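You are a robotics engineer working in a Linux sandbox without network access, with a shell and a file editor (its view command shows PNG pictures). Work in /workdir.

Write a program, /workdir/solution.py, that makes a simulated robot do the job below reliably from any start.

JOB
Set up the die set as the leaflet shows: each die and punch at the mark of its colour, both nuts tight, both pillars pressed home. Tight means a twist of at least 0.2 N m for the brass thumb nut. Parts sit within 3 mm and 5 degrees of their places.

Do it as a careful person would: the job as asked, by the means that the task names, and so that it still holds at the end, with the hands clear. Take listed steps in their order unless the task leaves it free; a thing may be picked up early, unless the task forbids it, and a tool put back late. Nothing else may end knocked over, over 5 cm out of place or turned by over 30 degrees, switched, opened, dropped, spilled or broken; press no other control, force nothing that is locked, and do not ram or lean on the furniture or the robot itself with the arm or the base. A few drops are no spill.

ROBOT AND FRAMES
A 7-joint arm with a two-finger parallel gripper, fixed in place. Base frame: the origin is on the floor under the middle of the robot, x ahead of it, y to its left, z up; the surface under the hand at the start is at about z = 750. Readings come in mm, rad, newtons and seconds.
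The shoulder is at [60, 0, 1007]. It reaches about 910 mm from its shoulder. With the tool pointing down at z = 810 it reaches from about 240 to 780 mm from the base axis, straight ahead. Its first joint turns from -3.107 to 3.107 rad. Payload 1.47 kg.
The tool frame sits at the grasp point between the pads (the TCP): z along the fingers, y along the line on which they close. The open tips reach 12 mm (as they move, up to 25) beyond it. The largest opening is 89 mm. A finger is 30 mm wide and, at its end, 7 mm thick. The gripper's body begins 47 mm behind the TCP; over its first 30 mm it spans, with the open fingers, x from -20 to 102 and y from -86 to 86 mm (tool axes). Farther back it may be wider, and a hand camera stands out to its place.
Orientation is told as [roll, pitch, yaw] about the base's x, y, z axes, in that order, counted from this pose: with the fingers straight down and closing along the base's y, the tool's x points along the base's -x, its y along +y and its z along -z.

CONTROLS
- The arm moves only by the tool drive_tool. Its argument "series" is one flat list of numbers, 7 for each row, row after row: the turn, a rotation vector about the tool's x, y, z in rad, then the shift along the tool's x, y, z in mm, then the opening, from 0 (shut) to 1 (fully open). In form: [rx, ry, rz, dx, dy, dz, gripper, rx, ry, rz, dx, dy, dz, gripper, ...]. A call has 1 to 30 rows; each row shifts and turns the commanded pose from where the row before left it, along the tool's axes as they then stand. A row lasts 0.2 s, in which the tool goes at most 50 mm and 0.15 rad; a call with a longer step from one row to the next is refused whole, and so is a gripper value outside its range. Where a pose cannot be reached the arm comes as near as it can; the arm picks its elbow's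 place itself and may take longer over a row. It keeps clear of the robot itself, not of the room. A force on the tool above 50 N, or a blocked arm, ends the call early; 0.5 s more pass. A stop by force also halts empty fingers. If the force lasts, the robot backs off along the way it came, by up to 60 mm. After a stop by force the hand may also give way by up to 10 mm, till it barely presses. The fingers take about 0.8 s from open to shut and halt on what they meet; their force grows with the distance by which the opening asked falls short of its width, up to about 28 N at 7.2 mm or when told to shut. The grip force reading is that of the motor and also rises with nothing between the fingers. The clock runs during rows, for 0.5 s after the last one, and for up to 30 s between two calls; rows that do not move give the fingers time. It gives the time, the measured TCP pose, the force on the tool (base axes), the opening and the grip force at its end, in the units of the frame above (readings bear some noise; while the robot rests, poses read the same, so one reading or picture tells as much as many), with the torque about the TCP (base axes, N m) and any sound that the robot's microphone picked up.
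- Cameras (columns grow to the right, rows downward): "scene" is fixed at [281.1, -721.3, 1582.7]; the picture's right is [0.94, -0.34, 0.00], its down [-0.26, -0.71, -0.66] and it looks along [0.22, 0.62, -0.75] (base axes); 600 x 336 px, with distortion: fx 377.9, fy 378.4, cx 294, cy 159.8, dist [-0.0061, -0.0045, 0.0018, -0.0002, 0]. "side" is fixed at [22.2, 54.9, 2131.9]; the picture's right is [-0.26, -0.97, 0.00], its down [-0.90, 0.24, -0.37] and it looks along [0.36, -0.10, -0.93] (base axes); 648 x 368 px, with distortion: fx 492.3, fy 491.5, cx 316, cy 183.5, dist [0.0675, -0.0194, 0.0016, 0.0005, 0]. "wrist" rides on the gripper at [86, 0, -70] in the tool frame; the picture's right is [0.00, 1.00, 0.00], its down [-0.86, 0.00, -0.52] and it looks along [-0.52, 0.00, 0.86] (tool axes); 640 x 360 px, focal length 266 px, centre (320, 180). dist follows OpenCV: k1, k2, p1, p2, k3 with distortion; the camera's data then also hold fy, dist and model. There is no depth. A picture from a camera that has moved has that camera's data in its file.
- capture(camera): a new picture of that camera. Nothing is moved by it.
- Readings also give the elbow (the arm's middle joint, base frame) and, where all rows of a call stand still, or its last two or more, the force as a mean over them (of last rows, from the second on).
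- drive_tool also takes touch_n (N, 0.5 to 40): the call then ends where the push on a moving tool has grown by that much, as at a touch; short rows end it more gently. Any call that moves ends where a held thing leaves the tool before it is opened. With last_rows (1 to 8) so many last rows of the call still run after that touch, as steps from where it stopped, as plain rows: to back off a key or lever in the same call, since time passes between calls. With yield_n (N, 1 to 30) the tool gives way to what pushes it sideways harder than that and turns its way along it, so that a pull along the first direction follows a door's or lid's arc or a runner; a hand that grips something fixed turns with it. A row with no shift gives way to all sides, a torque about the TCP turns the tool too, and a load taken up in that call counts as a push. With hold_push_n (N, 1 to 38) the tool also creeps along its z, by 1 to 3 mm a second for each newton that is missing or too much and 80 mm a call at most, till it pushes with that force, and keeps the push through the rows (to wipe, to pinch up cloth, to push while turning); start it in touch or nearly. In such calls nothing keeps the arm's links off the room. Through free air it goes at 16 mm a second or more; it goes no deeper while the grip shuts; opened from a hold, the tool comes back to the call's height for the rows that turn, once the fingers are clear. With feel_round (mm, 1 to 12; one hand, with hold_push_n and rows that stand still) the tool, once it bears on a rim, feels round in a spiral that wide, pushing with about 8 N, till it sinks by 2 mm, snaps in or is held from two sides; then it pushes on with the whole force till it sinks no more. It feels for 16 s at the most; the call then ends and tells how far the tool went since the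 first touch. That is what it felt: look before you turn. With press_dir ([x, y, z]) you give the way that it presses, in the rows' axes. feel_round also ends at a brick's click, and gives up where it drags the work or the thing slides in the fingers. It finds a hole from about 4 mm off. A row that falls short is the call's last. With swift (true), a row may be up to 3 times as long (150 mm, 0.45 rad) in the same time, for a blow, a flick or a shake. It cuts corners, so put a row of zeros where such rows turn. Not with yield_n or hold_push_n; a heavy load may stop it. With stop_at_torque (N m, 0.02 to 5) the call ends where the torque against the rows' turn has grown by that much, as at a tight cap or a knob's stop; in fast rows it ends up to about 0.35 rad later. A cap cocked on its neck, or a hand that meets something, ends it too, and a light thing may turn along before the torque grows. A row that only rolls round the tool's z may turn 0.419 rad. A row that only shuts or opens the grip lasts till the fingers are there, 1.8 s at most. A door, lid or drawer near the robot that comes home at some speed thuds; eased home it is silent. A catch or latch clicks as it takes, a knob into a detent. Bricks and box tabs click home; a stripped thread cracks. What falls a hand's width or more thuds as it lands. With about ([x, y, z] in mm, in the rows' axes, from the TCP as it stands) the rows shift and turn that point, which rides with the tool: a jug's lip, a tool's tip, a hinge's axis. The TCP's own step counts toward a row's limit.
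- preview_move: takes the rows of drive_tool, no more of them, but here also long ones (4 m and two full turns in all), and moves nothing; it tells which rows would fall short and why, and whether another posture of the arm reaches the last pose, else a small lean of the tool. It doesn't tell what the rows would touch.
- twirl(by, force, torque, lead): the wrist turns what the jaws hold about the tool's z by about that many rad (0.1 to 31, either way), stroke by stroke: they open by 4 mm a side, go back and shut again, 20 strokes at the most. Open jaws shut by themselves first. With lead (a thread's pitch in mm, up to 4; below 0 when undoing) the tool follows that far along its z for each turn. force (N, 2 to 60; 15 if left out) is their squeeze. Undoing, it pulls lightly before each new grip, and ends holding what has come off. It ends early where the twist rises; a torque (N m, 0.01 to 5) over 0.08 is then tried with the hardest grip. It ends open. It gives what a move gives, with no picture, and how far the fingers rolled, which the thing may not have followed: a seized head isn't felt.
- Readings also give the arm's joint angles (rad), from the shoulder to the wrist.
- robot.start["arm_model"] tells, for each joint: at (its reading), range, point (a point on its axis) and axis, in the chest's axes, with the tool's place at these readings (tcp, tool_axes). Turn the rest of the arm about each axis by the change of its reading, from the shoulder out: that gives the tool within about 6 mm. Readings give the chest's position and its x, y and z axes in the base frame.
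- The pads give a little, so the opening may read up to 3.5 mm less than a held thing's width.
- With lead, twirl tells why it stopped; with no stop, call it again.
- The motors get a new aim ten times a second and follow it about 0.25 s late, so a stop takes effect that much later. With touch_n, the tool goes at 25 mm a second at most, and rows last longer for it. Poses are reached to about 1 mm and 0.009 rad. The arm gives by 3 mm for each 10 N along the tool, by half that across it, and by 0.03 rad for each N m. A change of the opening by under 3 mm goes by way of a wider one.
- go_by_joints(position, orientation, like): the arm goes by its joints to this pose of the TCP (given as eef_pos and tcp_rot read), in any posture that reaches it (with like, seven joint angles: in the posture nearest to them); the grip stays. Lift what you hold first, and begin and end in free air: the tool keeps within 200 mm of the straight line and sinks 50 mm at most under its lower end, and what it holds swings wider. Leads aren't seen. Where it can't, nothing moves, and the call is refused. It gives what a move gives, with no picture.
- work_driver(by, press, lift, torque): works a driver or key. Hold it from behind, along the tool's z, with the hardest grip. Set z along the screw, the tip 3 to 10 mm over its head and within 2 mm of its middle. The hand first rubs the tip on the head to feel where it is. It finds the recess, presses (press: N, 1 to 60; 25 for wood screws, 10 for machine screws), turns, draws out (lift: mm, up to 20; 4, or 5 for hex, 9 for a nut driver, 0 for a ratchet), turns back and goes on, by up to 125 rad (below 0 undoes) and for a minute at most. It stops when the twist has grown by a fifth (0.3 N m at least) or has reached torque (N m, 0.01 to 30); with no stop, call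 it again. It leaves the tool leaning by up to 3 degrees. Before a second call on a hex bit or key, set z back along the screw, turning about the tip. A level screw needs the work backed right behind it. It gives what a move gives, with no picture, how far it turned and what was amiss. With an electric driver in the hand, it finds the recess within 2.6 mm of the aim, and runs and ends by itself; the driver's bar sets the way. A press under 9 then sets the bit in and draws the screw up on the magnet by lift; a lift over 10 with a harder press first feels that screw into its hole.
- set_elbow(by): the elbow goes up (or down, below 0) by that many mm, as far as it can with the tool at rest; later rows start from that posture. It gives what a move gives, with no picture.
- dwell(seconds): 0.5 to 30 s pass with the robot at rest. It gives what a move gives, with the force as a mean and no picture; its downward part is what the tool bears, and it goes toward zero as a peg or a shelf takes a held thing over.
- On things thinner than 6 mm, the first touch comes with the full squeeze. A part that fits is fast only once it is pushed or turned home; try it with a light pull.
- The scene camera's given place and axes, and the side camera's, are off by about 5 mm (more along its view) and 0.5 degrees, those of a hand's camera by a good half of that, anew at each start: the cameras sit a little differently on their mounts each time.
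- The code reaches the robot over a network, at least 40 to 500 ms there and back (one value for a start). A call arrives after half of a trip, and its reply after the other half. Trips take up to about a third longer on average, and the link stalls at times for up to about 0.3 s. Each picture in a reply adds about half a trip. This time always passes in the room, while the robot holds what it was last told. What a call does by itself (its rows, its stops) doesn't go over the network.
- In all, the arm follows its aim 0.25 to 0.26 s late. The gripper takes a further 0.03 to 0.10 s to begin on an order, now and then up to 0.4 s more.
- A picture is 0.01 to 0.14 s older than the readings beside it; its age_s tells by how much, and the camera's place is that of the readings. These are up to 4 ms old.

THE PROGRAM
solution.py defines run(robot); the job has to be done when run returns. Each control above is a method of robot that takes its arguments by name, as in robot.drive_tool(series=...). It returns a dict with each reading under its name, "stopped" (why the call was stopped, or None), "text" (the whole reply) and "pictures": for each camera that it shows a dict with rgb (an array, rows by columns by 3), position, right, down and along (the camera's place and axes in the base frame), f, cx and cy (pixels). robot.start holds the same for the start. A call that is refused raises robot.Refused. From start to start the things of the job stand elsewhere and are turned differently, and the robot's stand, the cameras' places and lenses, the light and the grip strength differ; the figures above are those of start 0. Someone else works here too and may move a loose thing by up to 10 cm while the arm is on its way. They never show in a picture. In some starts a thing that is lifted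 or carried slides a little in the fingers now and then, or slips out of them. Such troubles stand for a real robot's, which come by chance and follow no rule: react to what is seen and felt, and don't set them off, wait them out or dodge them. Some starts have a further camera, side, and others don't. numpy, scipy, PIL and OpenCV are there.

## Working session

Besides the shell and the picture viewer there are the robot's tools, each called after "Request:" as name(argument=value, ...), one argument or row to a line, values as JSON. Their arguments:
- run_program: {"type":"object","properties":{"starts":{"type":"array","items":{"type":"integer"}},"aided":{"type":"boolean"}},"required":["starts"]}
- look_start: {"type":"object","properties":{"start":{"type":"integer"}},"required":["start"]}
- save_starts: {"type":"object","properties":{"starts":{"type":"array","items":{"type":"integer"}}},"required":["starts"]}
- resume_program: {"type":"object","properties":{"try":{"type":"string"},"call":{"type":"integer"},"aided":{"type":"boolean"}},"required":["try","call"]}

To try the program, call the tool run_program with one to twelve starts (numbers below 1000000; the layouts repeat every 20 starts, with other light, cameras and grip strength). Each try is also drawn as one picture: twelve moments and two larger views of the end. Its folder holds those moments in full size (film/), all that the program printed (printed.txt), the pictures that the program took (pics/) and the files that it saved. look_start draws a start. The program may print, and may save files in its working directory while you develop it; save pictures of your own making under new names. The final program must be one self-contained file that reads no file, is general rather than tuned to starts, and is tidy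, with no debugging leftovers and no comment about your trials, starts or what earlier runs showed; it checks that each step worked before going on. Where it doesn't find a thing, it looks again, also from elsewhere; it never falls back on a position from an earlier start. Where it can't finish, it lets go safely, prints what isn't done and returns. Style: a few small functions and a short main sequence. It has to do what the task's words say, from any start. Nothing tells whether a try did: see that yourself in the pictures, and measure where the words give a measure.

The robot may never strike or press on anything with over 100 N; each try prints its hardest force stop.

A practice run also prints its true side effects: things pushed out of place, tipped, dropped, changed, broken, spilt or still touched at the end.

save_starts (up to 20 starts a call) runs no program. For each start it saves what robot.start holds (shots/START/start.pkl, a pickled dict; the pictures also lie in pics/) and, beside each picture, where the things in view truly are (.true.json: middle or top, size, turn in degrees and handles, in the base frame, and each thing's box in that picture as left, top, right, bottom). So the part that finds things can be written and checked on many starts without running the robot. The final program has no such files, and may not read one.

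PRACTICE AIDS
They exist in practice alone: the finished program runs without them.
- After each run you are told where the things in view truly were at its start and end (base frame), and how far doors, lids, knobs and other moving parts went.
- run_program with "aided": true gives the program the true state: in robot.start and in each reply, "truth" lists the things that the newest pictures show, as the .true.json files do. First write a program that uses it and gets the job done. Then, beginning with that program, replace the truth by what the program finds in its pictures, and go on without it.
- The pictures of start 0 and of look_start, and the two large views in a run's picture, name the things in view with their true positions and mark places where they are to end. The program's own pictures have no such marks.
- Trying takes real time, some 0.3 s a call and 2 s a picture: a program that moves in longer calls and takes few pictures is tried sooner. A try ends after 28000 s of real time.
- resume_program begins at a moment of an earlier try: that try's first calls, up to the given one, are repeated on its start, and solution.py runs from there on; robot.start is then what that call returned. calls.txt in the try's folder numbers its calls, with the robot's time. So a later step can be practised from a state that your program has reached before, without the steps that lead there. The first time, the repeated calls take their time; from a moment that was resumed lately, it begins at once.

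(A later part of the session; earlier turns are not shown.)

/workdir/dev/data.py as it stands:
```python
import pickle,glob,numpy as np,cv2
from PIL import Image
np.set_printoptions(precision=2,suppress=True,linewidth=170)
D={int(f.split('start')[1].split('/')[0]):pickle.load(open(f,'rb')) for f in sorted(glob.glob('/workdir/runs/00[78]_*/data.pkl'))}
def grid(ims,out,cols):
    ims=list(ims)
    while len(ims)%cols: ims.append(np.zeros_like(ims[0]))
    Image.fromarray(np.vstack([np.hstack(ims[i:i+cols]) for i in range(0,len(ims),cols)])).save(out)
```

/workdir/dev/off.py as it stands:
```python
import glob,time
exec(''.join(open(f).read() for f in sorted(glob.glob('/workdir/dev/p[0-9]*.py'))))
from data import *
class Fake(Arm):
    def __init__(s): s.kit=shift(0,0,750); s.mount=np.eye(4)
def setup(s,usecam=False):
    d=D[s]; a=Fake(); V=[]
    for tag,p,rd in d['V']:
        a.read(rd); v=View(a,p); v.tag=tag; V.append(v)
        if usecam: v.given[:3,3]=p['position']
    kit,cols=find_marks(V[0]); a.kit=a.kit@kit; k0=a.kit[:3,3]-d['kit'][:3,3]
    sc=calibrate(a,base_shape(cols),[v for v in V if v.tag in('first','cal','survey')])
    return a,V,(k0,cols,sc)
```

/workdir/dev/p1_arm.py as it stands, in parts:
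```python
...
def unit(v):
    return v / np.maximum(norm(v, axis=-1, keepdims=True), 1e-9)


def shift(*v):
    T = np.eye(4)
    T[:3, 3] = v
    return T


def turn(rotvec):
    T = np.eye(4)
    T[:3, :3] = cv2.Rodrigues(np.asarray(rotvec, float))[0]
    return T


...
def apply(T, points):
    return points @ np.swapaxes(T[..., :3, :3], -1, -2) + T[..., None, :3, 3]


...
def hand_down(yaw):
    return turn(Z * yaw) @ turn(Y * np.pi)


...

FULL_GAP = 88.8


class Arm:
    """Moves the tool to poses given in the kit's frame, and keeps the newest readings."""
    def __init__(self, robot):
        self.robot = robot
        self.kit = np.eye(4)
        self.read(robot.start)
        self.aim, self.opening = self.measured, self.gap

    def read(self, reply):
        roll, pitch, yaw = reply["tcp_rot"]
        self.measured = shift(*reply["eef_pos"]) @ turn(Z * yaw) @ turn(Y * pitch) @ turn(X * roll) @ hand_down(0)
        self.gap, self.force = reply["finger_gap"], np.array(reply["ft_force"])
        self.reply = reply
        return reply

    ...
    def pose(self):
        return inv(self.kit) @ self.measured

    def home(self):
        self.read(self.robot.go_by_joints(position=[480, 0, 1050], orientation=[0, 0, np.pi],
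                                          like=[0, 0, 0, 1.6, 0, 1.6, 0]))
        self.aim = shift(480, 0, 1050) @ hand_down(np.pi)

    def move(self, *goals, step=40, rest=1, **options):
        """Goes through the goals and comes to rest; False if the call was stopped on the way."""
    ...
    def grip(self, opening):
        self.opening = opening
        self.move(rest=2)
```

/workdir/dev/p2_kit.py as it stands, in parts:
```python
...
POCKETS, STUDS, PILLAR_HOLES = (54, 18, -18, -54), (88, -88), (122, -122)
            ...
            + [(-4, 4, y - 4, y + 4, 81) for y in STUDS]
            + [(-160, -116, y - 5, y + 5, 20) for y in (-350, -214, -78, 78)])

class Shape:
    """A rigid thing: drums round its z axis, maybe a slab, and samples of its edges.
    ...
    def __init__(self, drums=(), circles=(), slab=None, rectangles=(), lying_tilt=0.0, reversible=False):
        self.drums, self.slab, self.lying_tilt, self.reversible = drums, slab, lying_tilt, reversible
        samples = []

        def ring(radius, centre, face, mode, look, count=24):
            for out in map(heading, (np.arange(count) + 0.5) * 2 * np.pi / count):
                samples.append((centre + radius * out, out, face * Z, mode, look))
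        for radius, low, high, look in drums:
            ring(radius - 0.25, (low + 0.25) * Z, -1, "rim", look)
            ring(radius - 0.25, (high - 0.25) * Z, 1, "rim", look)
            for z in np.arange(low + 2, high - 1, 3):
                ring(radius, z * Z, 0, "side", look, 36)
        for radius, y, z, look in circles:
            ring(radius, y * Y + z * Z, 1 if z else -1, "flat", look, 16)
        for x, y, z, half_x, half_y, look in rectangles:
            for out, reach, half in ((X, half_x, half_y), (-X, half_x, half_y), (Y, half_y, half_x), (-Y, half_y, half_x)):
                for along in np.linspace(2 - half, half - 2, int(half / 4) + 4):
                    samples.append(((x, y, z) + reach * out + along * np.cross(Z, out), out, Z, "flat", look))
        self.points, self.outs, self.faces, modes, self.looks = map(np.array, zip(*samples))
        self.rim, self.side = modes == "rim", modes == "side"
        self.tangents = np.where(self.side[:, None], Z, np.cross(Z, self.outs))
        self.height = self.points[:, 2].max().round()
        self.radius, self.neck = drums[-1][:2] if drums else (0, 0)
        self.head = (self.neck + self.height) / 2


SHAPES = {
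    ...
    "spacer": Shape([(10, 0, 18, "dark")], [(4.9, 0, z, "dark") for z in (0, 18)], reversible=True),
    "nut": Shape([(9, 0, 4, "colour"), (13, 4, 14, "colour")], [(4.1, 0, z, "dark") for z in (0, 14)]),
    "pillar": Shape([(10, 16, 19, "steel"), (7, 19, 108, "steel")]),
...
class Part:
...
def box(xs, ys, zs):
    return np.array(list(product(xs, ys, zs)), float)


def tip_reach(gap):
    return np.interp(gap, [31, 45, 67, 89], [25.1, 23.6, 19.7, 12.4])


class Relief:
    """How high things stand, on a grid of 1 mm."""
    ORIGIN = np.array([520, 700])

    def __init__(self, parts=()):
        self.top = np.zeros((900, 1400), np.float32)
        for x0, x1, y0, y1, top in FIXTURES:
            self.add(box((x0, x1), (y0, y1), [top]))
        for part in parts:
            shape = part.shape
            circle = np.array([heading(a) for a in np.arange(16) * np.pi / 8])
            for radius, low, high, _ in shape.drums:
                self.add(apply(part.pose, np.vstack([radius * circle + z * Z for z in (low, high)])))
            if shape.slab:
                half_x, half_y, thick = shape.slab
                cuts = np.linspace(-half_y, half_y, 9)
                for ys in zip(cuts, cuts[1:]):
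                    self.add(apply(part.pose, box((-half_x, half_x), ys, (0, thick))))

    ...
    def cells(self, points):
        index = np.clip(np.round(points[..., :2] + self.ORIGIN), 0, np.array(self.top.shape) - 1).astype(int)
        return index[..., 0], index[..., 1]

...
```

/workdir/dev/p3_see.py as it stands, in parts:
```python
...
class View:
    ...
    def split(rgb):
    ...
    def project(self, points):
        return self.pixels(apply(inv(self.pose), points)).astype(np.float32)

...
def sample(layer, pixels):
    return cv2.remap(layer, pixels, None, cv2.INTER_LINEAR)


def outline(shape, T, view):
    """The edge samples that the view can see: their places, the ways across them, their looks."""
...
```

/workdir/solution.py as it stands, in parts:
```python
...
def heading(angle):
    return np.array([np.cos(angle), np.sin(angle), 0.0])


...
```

View /workdir/tmp/a.png

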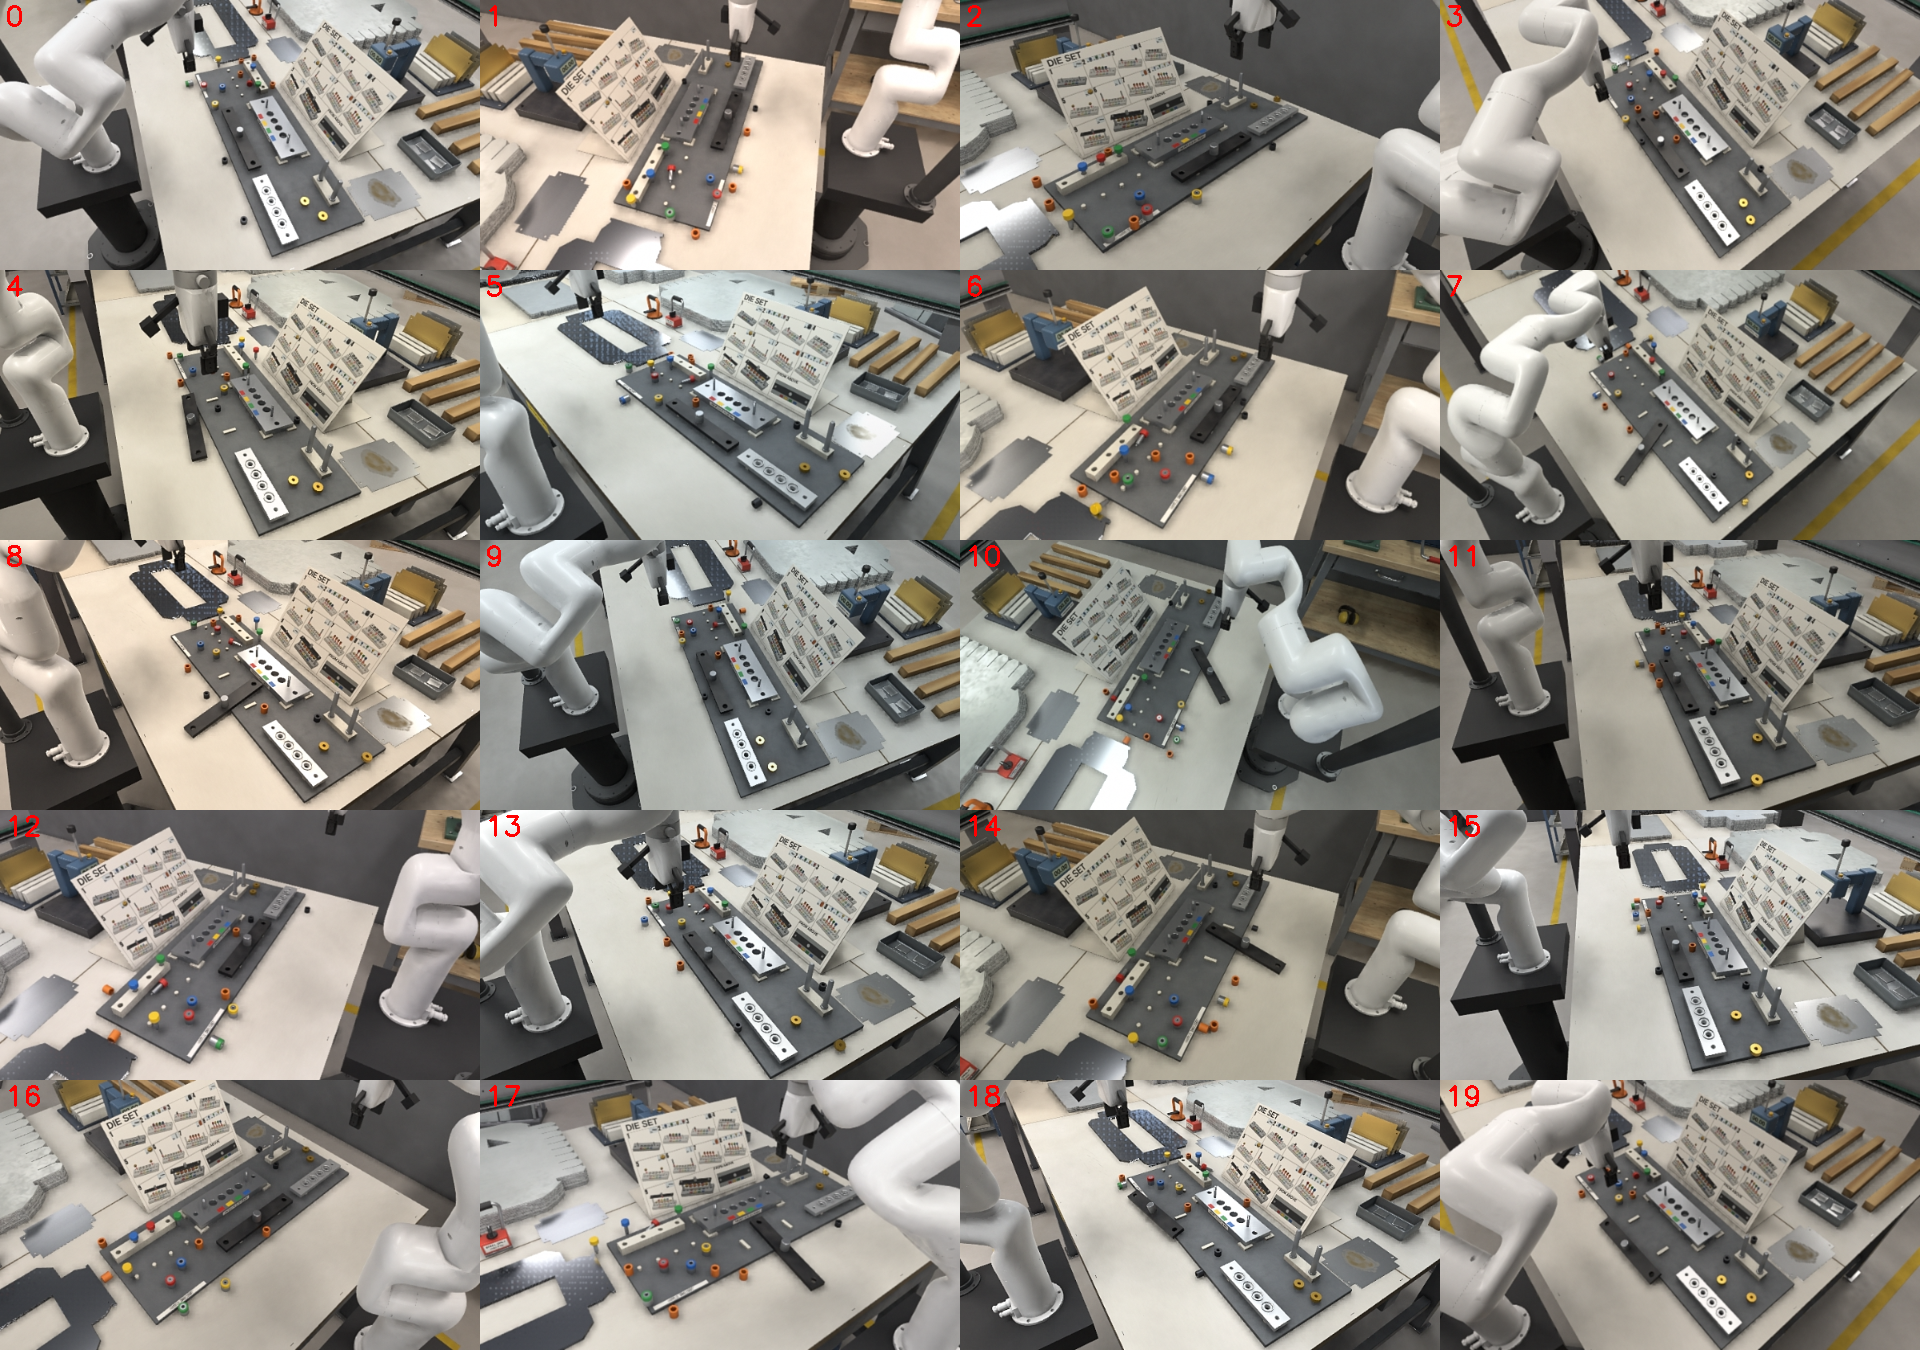

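```bash
cd /workdir && cat > tmp/t3.py <<'E'
import sys; sys.path.insert(0,'dev')
from off import *
def crop(v,p,shape=None,T=None,r=28,k=8):
    c=v.project(np.array([p],float))[0]
    M=np.array([[k,0,-(c[0]-r)*k],[0,k,-(c[1]-r)*k]],float)
    im=cv2.warpAffine(v.rgb,M,(2*r*k,2*r*k),flags=cv2.INTER_CUBIC).clip(0,255).astype(np.uint8).copy()
    if shape is not None:
        pts,_,_=outline(shape,T,v)
        for q in v.project(pts): cv2.circle(im,tuple(int(x) for x in M@np.r_[q,1]),1,(0,255,255),-1)
    return im
if __name__=='__main__':
  ims=[]
  a,V,_=setup(2)
  for T in (shift(-29,-309,12),shift(-44,-431,14)@turn(X*np.pi)):
    T,sc=fit(SHAPES['nut'],'yellow',T,V[-2:]); print(T[:3,3],T[:3,2],sc)
    for v in V[-2:]: ims.append(crop(v,T[:3,3]+7*T[:3,2],SHAPES['nut'],T))
  for v in V[-2:]:
    for z in (35,110): ims.append(crop(v,[35,-315,z],SHAPES['pillar'],shift(35,-315,14)))
  a,V,_=setup(17)
  T,sc=fit(SHAPES['nut'],'yellow',shift(6,-402,13)@turn(X*np.pi/2),V[-2:]); print(T[:3,3],T[:3,2],sc)
  for v in V[-2:]: ims.append(crop(v,T[:3,3]+7*T[:3,2],SHAPES['nut'],T))
  a,V,_=setup(13)
  T,sc=fit(SHAPES['nut'],'yellow',shift(-3,-406,6)@turn(X*.7),V[-2:]); print(T[:3,3],T[:3,2],sc)
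  for v in V[-2:]: ims.append(crop(v,T[:3,3]+7*T[:3,2],SHAPES['nut'],T))
  grid(ims,'tmp/a.png',4)
E
python tmp/t3.py
```

```text
[ -31.4  -311.83   14.34] [ 0.04 -0.01  1.  ] 0.7615281997838247
[ -42.82 -433.26   14.34] [ 0.08 -0.05 -1.  ] 0.5311823399602873
[   7.13 -405.08    6.15] [-0.12 -0.79  0.59] 0.7717470565886247
[  -2.57 -409.26    4.01] [-0.05 -0.44  0.89] 0.8082386547931271
```

View /workdir/tmp/a.png

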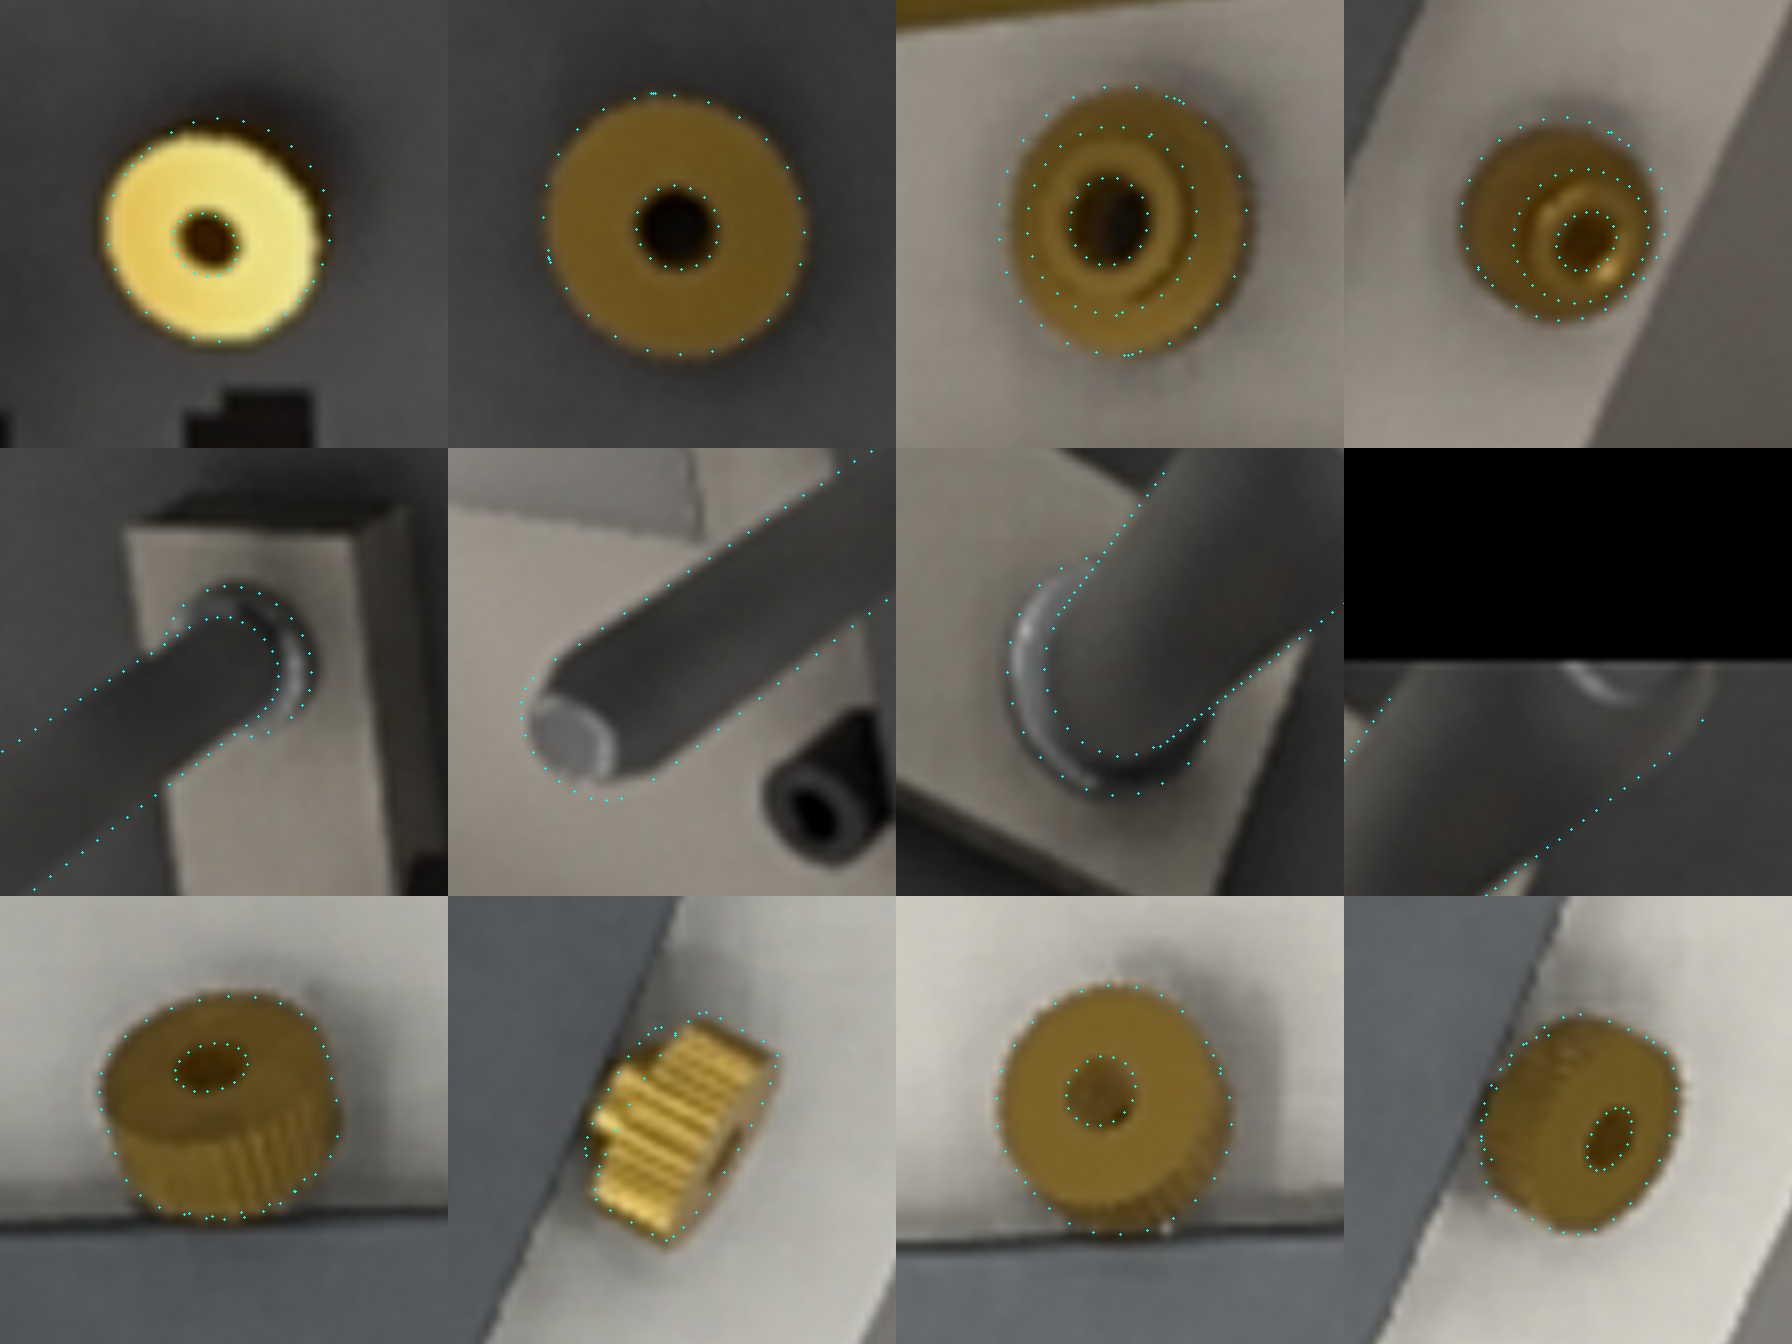

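```bash
cd /workdir && python - <<'E'
import re
p='dev/p1_arm.py'; s=open(p).read()
s=s.replace("        self.kit = np.eye(4)\n","        self.kit, self.mount = shift(0, 0, 750), np.eye(4)\n")
s=s.replace("FULL_GAP = 88.8\n","FULL_GAP = 88.8\nSHOULDER = np.array([60, 0, 1007])\n")
s=s.replace('''    def home(self):''','''    def strain(self, T):
        """How awkward tool poses are for the arm with its elbow up; infinite if out of reach."""
        T = self.kit @ T
        z = T[..., :3, 2]
        wrist = behind = T[..., :3, 3] - 247 * z - SHOULDER
        for _ in range(3):
            far, out = norm(wrist, axis=-1, keepdims=True), unit(wrist)
            down = unit(out * out[..., 2:] - Z)
            droop = np.arccos(np.clip((far ** 2 + 351 ** 2 - 298 ** 2) / (2 * far * 351), -1, 1)) + 0.22
            forearm = np.cos(droop) * out + np.sin(droop) * down
            offset = unit(forearm - dot(forearm, z)[..., None] * z)
            wrist = behind - 76 * offset
        return (ramp(norm(wrist, axis=-1), 610, 642) + ramp(-dot(T[..., :3, 0], offset), 0.4, 0.87)
                + ramp(-dot(np.cos(droop) * down - np.sin(droop) * out, z), -0.3, -0.05))

    def home(self):''')
s=s.replace('''def shift(*v):''','''def dot(a, b):
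    return (a * b).sum(-1)


def ramp(value, easy, limit):
    """A cost: 0 up to the easy value, 1 at the limit, infinite beyond it."""
    return np.where(value > limit, np.inf, np.maximum(value - easy, 0) / (limit - easy))


def shift(*v):''')
open(p,'w').write(s)
p='dev/p2_kit.py'; s=open(p).read()
s=s.replace('''Shape([(9, 0, 4, "colour"), (13, 4, 14, "colour")], [(4.1, 0, z, "dark") for z in (0, 14)])''','''Shape([(7, 0, 6, "steel"), (12.5, 6, 16, "colour")], [(3.9, 0, z, "dark") for z in (0, 16)])''')
s=s.replace('''            + [(-160, -116''','''            + [(120 + 0.53 * z, 280, -210, 240, z + 14) for z in range(0, 266, 14)]
            + [(-160, -116''')
open(p,'w').write(s)
E
cat > dev/p5_plan.py <<'E'


# ---------------------------------------------------------------- planning

def hand_points(gap):
    """Points of the fingers (close together) and of the rest of the hand, in the tool's frame."""
    def steps(a, b):
        return np.linspace(a, b, int(abs(b - a) / 16) + 2)
    fingers = [box(np.linspace(-15, 15, 7), side * (gap / 2 + np.linspace(0, thick, 3)), [tip_reach(gap) - back])
               for side in (1, -1) for back in range(0, 56, 3)
               for thick in [7.5 if back < 18 else 12.5 if back < 39 else 19]]
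    wide = gap / 2 + 42
    body = [box(steps(-20, 20), steps(-wide, wide), (-47, -62)), box(steps(20, 102), (-12, 0, 12), (-54, -68, -82)),
            box((-45, -25, 0, 25, 45), (-55, -28, 0, 28, 55), steps(-80, -300))]
    return np.vstack(fingers), np.vstack(body)


class Room:
    """Rates tool poses by the arm's strain and by how near the hand comes to things."""

    def __init__(self, arm, parts):
        self.arm, self.relief = arm, Relief(parts)
        self.grown = {r: cv2.dilate(self.relief.top, cv2.getStructuringElement(cv2.MORPH_ELLIPSE, (2 * r + 1,) * 2))
                      for r in (1, 2, 4, 7, 12)}

    def headroom(self, points, radius):
        return (points[..., 2] - self.grown[radius][self.relief.cells(points)]).min(-1)

    def rate(self, tools, hand):
        lean = np.arccos(np.clip(-tools[:, 2, 2], -1, 1))
        cost = ramp(lean, 0.5, 1.15) + self.arm.strain(tools)
        possible = np.isfinite(cost)
        fingers, body = (apply(tools[possible], points) for points in hand)
        cost[possible] += (ramp(-self.headroom(fingers, 1), -3, -1.2) + ramp(-self.headroom(body, 12), -12, -3)
                           + sum(0.7 * (self.headroom(fingers, r) < 1) for r in (2, 4, 7)))
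        return cost


def grasps(shape):
    """Tool poses in the part's frame, closing along y, as (cost, pose), best first."""
    if shape.slab:
        holds = [(0, 7, 5)]
    elif shape.height > 60:
        holds = [(0, shape.height - 18, 14)]
    else:
        holds = [(x, shape.head, depth) for x in (0, 5, -5, 10, -10) for depth in (1, 3, 5, 8, 11)]
    found = []
    for pitch, (x, height, depth) in product(np.radians(np.arange(-180, 180, 5)), holds):
        G = shift(0, 0, height) @ hand_down(0) @ turn(Y * pitch) @ shift(-x, 0, depth - tip_reach(shape.width))
        low, high = (0, 12) if shape.slab else (shape.neck, shape.height)
        line = apply(inv(G), np.outer(np.arange(low + 0.25, high, 0.5), Z))
        held = 0.5 * np.sum((abs(line[:, 0]) < 14) & (line[:, 2] < tip_reach(shape.width) - 1))
        if held >= 5:
            found.append((1.5 * max(0, 1 - held / min(high - low, 15)) + abs(pitch) + abs(x) / 30 + depth / 200, G))
    return sorted(found, key=lambda grasp: grasp[0])


def spins(shape):
    """The turns of a part that leave it looking the same."""
    return np.array([turn(Z * a) for a in np.radians((90, 270) if shape.slab else np.arange(0, 360, 10))])


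def plan(room, part, goal, max_pitch=np.pi):
    """The best tool poses for taking the part and for leaving it at the goal, or None."""
    shape, best, turns = part.shape, (np.inf, None), spins(part.shape)
    starts = [part.pose] + [part.pose @ shift(0, 0, shape.height) @ turn(Y * np.pi)] * shape.reversible
    starts, ends = np.vstack([T @ turns for T in starts]), goal @ turns
    taking, leaving = hand_points(shape.width + 7), hand_points(shape.width + 4)
    for cost, G in grasps(shape):
        if cost >= best[0]:
            break
        if -G[2, 2] < np.cos(max_pitch) or max((T @ G)[:, 2, 2].min() for T in (starts, ends)) > -0.4:
            continue
        leave = room.rate(ends @ G, leaving)
        if cost + leave.min() < best[0]:
            take = room.rate(starts @ G, taking) + 3 * abs(starts[:, 2, 1])
            take, leave = take + 0.05 * starts[:, 0, 0], leave + 0.05 * ends[:, 0, 0]
            if cost + take.min() + leave.min() < best[0]:
                best = cost + take.min() + leave.min(), (starts[take.argmin()] @ G, ends[leave.argmin()] @ G)
    return best[1]
E
python - <<'E'
p='/workdir/dev/p2_kit.py'; s=open(p).read()
s=s.replace("        self.head = (self.neck + self.height) / 2\n","        self.head = (self.neck + self.height) / 2\n        self.width = 2 * (slab[0] if slab else self.radius)\n")
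open(p,'w').write(s)
E
cat > dev/x_phys.py <<'E'

import pickle,time
LOG=open('log.txt','a')
np.set_printoptions(precision=2,suppress=True,linewidth=170)
def log(*a): print(*a,file=LOG,flush=True)
def parts2():
    P=[]
    for k,c,x,y,z in [('die','red',475,277,12),('die','yellow',442,150,0),('die','green',481,378,12),('die','blue',527,260,12),
      ('spacer','dark',767,-225,0),('spacer','dark',446,-167,0),('guide plate','dark',524,-277,20),('nut','yellow',662-31.2,5-311.8,12),
      ('pillar','dark',697,-240,14),('pillar','dark',697,-310,14),
      ('sleeve','orange',675,425,0),('sleeve','orange',743,213,12),('sleeve','orange',473,316,12),('sleeve','orange',781,411,0),
      ('punch','red',697,260,12),('punch','yellow',578,419,0),('punch','green',697,205,12),('punch','blue',697,315,12),('striker plate','dark',524,5,20)]:
        P.append(Part(k,c,shift(x-662,y-5,z)))
    G=[(y,22,14) for y in POCKETS]+[(y,36,45) for y in STUDS]+[(0,54,27),(88,66,15)]+[(y,22,16) for y in PILLAR_HOLES]+[(y,66,5) for y in POCKETS]+[(y,53,38) for y in POCKETS]+[(0,106,25)]
    return P,G
def st(a,tag): log('  ',tag,a.reply['t'],a.pose[:3,3],'err',(a.measured-a.aim)[:3,3],'F',a.force,'M',a.reply['ft_torque'],'gap',a.gap,a.reply['gripper_force'],a.reply['stopped'],[l for l in a.reply['text'].split('\n') if l.split(':')[0] not in('t','eef_pos','tcp_rot','ft_force','ft_torque','finger_gap','gripper_force','joint angles','elbow','chest position','chest axes',"joints allow a turn about the tool's z of")])
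def above(a,T,z):
    T=shift(0,0,max(0,z-T[2,3]))@T
    back=-10*unit((a.kit@T)[:3,3]*(1,1,0))
    for i in range(12):
        if a.strain(T)<np.inf: break
        T=shift(*back)@T
    return T
def run(robot):
    a=Arm(robot); a.kit=shift(662,5,750); a.home()
    P,G=parts2()
    for p,(y,z,depth) in zip(P,G):
      try:
        goal=shift(0,y,z); room=Room(a,[q for q in P if q is not p])
        r=plan(room,p,goal)
        if r is None: log(p,'no plan'); continue
        take,leave=r; log(p,'take',take[:3,3],take[:3,0],take[:3,2],'leave',leave[:3,3],leave[:3,0],leave[:3,2])
        a.opening=p.shape.width+7
        a.move(above(a,a.pose,190),above(a,take,190),shift(0,0,35)@take)
        a.move(take,step=5,touch_n=6); st(a,'at take')
        a.grip(0); st(a,'gripped')
        H=150+take[2,3]-p.pose[2,3]
        a.move(shift(0,0,40)@take,step=10); st(a,'lifted')
        a.move(above(a,take,H),above(a,leave,H),shift(0,0,depth+6)@leave,rest=3); st(a,'hover')
        robot.capture(camera='wrist')
        a.move(shift(0,0,-5)@leave,step=2.5,touch_n=6); st(a,'down'); log('   short',(a.pose-leave)[:3,3])
        if a.pose[2,3]-leave[2,3]>2.5:
            a.read(robot.drive_tool(series=[0]*7*10,hold_push_n=10,feel_round=3,press_dir=(-a.pose[2,:3]).tolist())); a.aim=a.measured; st(a,'feel'); log('   short',(a.pose-leave)[:3,3])
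        if p.kind=='pillar':
            for f in (20,38):
                a.read(robot.drive_tool(series=[0]*7*12,hold_push_n=f,press_dir=(-a.pose[2,:3]).tolist())); a.aim=a.measured; st(a,'press')
        if p.kind=='nut':
            robot.capture(camera='wrist')
            for i in range(3):
                a.read(robot.twirl(by=25,lead=1.25,torque=0.3)); a.aim=a.measured; st(a,'twirl'); robot.capture(camera='wrist')
        a.grip(p.shape.width+5); st(a,'open')
        a.move(shift(0,0,45)@a.pose,step=15); robot.capture(camera='wrist')
        p.pose=goal
      except Trouble as e: log('TROUBLE',e); st(a,'x')
    a.move(above(a,a.pose,220)); a.home()
E
cat dev/p[0-9]*.py dev/x_phys.py > solution.py
cat > tmp/t4.py <<'E'
import sys,os; os.chdir('/workdir/tmp')
exec(open('/workdir/solution.py').read())
class Fake(Arm):
    def __init__(s): s.kit=shift(662,5,750)
a=Fake(); P,G=parts2()
for p,(y,z,depth) in zip(P,G):
    t=time.time(); goal=shift(0,y,z); room=Room(a,[q for q in P if q is not p]); t1=time.time()
    r=plan(room,p,goal)
    if r is None: print(p,'none'); continue
    take,leave=r; print(p,'take',take[:3,3],take[:3,0],take[:3,2],'leave',leave[:3,3],leave[:3,0],leave[:3,2],round(t1-t,1),round(time.time()-t1,1)); p.pose=goal
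E
python tmp/t4.py
```

```text
red die take [-187.   272.    54.1] [ 0.5  -0.87 -0.  ] [-0.  0. -1.] leave [ 0.  54.  64.1] [ 0.5   0.87 -0.  ] [-0. -0. -1.] 0.1 0.1
yellow die take [-220.   145.    42.1] [ 1. -0. -0.] [-0.  0. -1.] leave [ 0.  18.  64.1] [ 0.17  0.98 -0.  ] [-0. -0. -1.] 0.1 0.1
green die take [-181.   373.    54.1] [ 1. -0. -0.] [-0.  0. -1.] leave [  0.  -18.   64.1] [ 0.17  0.98 -0.  ] [-0. -0. -1.] 0.1 0.1
blue die take [-135.   255.    54.1] [ 1. -0. -0.] [-0.  0. -1.] leave [  0.  -54.   64.1] [ 0.17  0.98 -0.  ] [-0. -0. -1.] 0.1 0.1
spacer none
spacer take [-221.  -172.    29.1] [ 1. -0. -0.] [-0.  0. -1.] leave [ -0.87 -92.92  65.1 ] [ 0.17  0.98 -0.  ] [-0. -0. -1.] 0.1 0.2
guide plate take [-138.   -282.     45.07] [-0. -1. -0.] [ 0.  0. -1.] leave [ 0.    0.   79.07] [ 0.  1. -0.] [-0. -0. -1.] 0.1 0.0
nut take [ -32.68 -310.56   45.02] [ 0.76 -0.64  0.09] [ 0.07 -0.06 -1.  ] leave [-1.93 88.   99.02] [ 1.   -0.    0.09] [ 0.09 -0.   -1.  ] 0.1 0.4
pillar take [  35.  -245.   115.1] [ 1. -0. -0.] [-0.  0. -1.] leave [  0.  122.  123.1] [ 1. -0. -0.] [-0.  0. -1.] 0.1 0.0
pillar take [  33.07 -315.    114.93] [ 0.98 -0.    0.17] [ 0.17 -0.   -0.98] leave [  -1.93 -122.    122.93] [ 0.98 -0.    0.17] [ 0.17 -0.   -0.98] 0.1 0.0
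sleeve take [ 13.92 421.59  36.19] [0.47 0.81 0.34] [ 0.17  0.3  -0.94] leave [  0.92  52.41 102.19] [ 0.47 -0.81  0.34] [ 0.17 -0.3  -0.94] 0.1 0.9
sleeve take [ 74.76 208.    47.28] [ 0.97 -0.    0.26] [ 0.26 -0.   -0.97] leave [ -2.13  12.14 101.28] [0.33 0.91 0.26] [ 0.09  0.24 -0.97] 0.1 0.6
sleeve take [-189.   311.    44.1] [ 1. -0. -0.] [-0.  0. -1.] leave [  0.  -18.   98.1] [ 0.17  0.98 -0.  ] [-0. -0. -1.] 0.1 0.1
sleeve take [116.93 404.81  36.14] [0.75 0.43 0.5 ] [ 0.43  0.25 -0.87] leave [ -1.19 -51.93 102.14] [ 0.43 -0.75  0.5 ] [ 0.25 -0.43 -0.87] 0.1 1.5
red punch take [ 35.  255.   77.1] [ 1. -0. -0.] [-0.  0. -1.] leave [  0.   54.  118.1] [ 1. -0. -0.] [-0.  0. -1.] 0.1 0.2
yellow punch take [-84.  414.   65.1] [ 1. -0. -0.] [-0.  0. -1.] leave [  0.   18.  118.1] [ 0.17  0.98 -0.  ] [-0. -0. -1.] 0.1 0.2
green punch take [ 35.  200.   77.1] [ 1. -0. -0.] [-0.  0. -1.] leave [  0.  -18.  118.1] [ 0.17  0.98 -0.  ] [-0. -0. -1.] 0.1 0.2
blue punch take [ 31.51 310.    76.79] [ 0.98 -0.    0.17] [ 0.17 -0.   -0.98] leave [ -0.61 -57.44 117.79] [0.17 0.97 0.17] [ 0.03  0.17 -0.98] 0.1 0.3
striker plate take [-138.      0.     45.71] [ 0.  1. -0.] [-0. -0. -1.] leave [  0.     0.   131.71] [ 0.  1. -0.] [-0. -0. -1.] 0.1 0.0
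```

```bash
cd /workdir && cat > tmp/t5.py <<'E'
import sys; sys.path.insert(0,'dev')
from off import *
ims=[]
for s in (2,3,5,13,14,17):
    a,V,_=setup(s)
    g=np.stack(np.meshgrid(np.arange(230,-330,-1.2),np.arange(600,-480,-1.2),[0],indexing='ij'),-1)[:,:,0]
    out=np.zeros(g.shape,np.float32); best=np.full(g.shape[:2],1e9)
    for v in V:
        if v.tag!='survey': continue
        px=v.project(g); d=norm(g[...,:2]-v.pose[:2,3],axis=2)+1e9*(sample(cv2.erode(v.clear,np.ones((9,9))),px)<1)
        m=d<best; out[m]=sample(v.rgb,px)[m]; best[m]=d[m]
    im=out.clip(0,255).astype(np.uint8)
    for x in (100,120,140,160): 
        im[int((230-x)/1.2),::4]=(255,0,0)
    for y in (-200,200,440): im[::4,int((600-y)/1.2)]=(255,0,0)
    ims.append(im)
grid(ims,'tmp/a.png',2)
E
python tmp/t5.py
```

```text
(no output)
```

View /workdir/tmp/a.png

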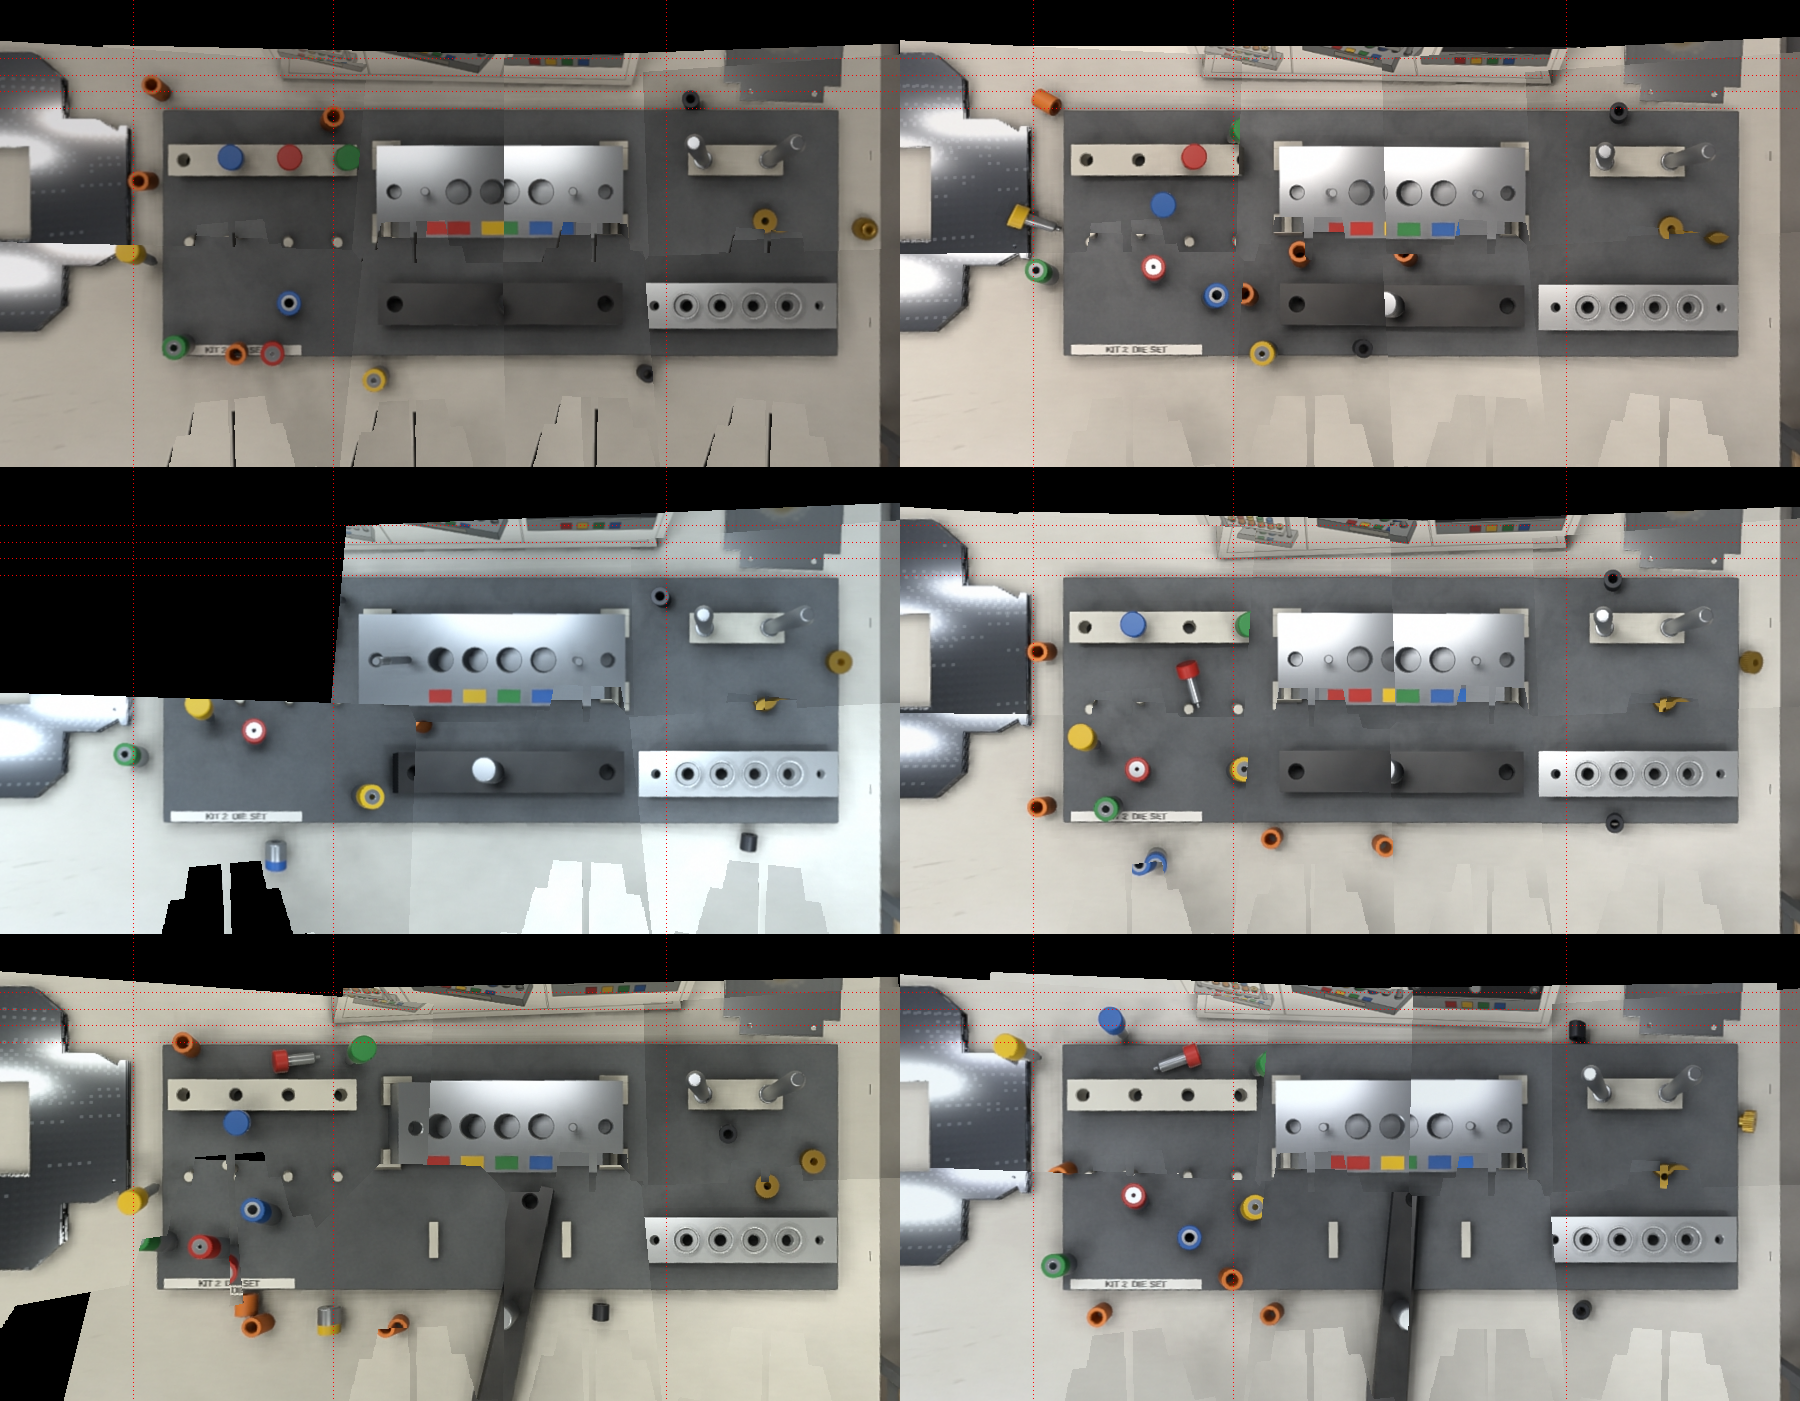

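```bash
cd /workdir && python - <<'E'
p='dev/p5_plan.py'; s=open(p).read()
a=s.index('    def steps(a, b):'); b=s.index('class Room')
s=s[:a]+'''    def steps(a, b):
        return np.linspace(a, b, int(abs(b - a) / 12) + 2)
    fingers = [box(np.linspace(-15, 15, 7), side * (gap / 2 + np.linspace(0, thick, 3)), [tip_reach(gap) - back])
               for side in (1, -1) for back in range(0, 56, 3)
               for thick in [7.5 if back < 18 else 12.5 if back < 39 else 19]]
    wide = gap / 2 + 40
    body = [box(steps(-18, 18), steps(-wide, wide), (-33, -75)), box(steps(20, 100), (-12, 0, 12), (-54, -68, -82))]
    body += [CIRCLE * ((38, 54, 0) if z > -190 else 60) + z * Z for z in steps(-85, -300)]
    return np.vstack(fingers), np.vstack(body)


'''+s[b:]
s=s.replace("(1, 2, 4, 7, 12)","(1, 2, 4, 7, 14)").replace("self.headroom(body, 12), -12, -3)","self.headroom(body, 7), -12, -3)").replace("for r in (2, 4, 7)))","for r in (2, 4, 7))\n                           + 0.7 * (self.headroom(body, 14) < 3))")
open(p,'w').write(s)
p='dev/p2_kit.py'; s=open(p).read()
s=s.replace("            circle = np.array([heading(a) for a in np.arange(16) * np.pi / 8])\n","").replace("radius * circle","radius * CIRCLE").replace("class Relief:","CIRCLE = np.array([heading(a) for a in np.arange(20) * np.pi / 10])\n\n\nclass Relief:")
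s=s.replace("280, -210, 240","280, -170, 265")
open(p,'w').write(s)
p='dev/x_phys.py'; s=open(p).read()
s=s.replace("r=plan(room,p,goal)","r=plan(room,p,goal,0.01 if p.kind=='nut' else 3)")
open(p,'w').write(s)
E
cat dev/p[0-9]*.py dev/x_phys.py > solution.py; sed -i "s/r=plan(room,p,goal)/r=plan(room,p,goal,0.01 if p.kind=='nut' else 3)/" tmp/t4.py; python tmp/t4.py | sed -n 5,10p
```

```text
spacer take [ 111.36 -230.     30.53] [ 0.98 -0.    0.17] [ 0.17 -0.   -0.98] leave [ 0.   94.36 66.53] [0.   0.98 0.17] [ 0.    0.17 -0.98] 0.1 1.4
spacer take [-221.  -172.    29.1] [ 1. -0. -0.] [-0.  0. -1.] leave [ -0.87 -92.92  65.1 ] [ 0.17  0.98 -0.  ] [-0. -0. -1.] 0.1 0.2
guide plate take [-138.   -282.     45.07] [-0. -1. -0.] [ 0.  0. -1.] leave [ 0.    0.   79.07] [ 0.  1. -0.] [-0. -0. -1.] 0.1 0.0
nut take [ -31.2 -311.8   45.1] [ 0.77 -0.64 -0.  ] [-0.  0. -1.] leave [ 0.  88.  99.1] [ 1. -0. -0.] [-0.  0. -1.] 0.1 0.1
pillar take [  35.  -245.   115.1] [ 1. -0. -0.] [-0.  0. -1.] leave [  0.  122.  123.1] [ 1. -0. -0.] [-0.  0. -1.] 0.1 0.0
pillar take [  33.07 -315.    114.93] [ 0.98 -0.    0.17] [ 0.17 -0.   -0.98] leave [  -1.93 -122.    122.93] [ 0.98 -0.    0.17] [ 0.17 -0.   -0.98] 0.1 0.0
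```

Request:
run_program(
  starts=[2],
  aided=true,
)

```text
start 2: the program ran to its end; ended at 676 s after 210 calls; force stops 0; side effects: none; picture: runs/009_start2/film.png
truly, at the start (base frame, mm): red die middle [475.0, 277.0, 777.0], turned 166.0 degrees; stripper sleeve middle [675.0, 425.0, 762.0], turned -78.0 degrees; red punch middle [697.0, 260.0, 788.0], turned -90.0 degrees; yellow die middle [442.0, 150.0, 765.0], turned -163.0 degrees; stripper sleeve middle [743.0, 213.0, 774.0], turned -44.0 degrees; yellow punch middle [578.0, 419.0, 776.0], turned 93.0 degrees; green die middle [481.0, 378.0, 777.0], turned -146.0 degrees; stripper sleeve middle [473.0, 316.0, 774.0], turned -94.0 degrees; green punch middle [697.0, 205.0, 788.0], turned -90.0 degrees; blue die middle [527.0, 260.0, 777.0], turned -90.0 degrees; stripper sleeve middle [781.0, 411.0, 762.0], turned -123.0 degrees; blue punch middle [697.0, 315.0, 788.0], turned -90.0 degrees; guide plate middle [524.0, -277.0, 778.0], turned -90.0 degrees; spacer ring middle [767.0, -225.0, 759.0], turned 37.0 degrees; spacer ring middle [446.0, -167.0, 759.0], turned 8.0 degrees; striker plate middle [524.0, 5.0, 791.0], turned -90.0 degrees
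truly, at the end (base frame, mm): red die middle [662.0, 59.0, 783.0], turned -74.0 degrees; stripper sleeve middle [662.0, 58.0, 828.0], turned 161.0 degrees; red punch middle [662.0, 58.0, 827.0], turned -90.0 degrees; yellow die middle [663.0, 23.0, 783.0], turned -85.0 degrees; stripper sleeve middle [744.0, 214.0, 774.0], turned -33.0 degrees; yellow punch middle [662.0, 23.0, 824.0], turned 178.0 degrees; green die middle [663.0, -13.0, 783.0], turned -66.0 degrees; stripper sleeve middle [662.0, -14.0, 828.0], turned -23.0 degrees; green punch middle [663.0, -14.0, 827.0], turned -11.0 degrees; blue die middle [663.0, -49.0, 783.0], turned -10.0 degrees; stripper sleeve middle [662.0, -50.0, 828.0], turned 148.0 degrees; blue punch middle [663.0, -50.0, 827.0], turned -10.0 degrees; guide plate middle [663.0, 4.0, 812.0], turned 90.0 degrees; spacer ring middle [662.0, 94.0, 795.0], turned 111.0 degrees; striker plate middle [663.0, 6.0, 875.0], turned -90.0 degrees; brass thumb nut middle [662.0, 93.0, 823.0], turned -103.0 degrees
```

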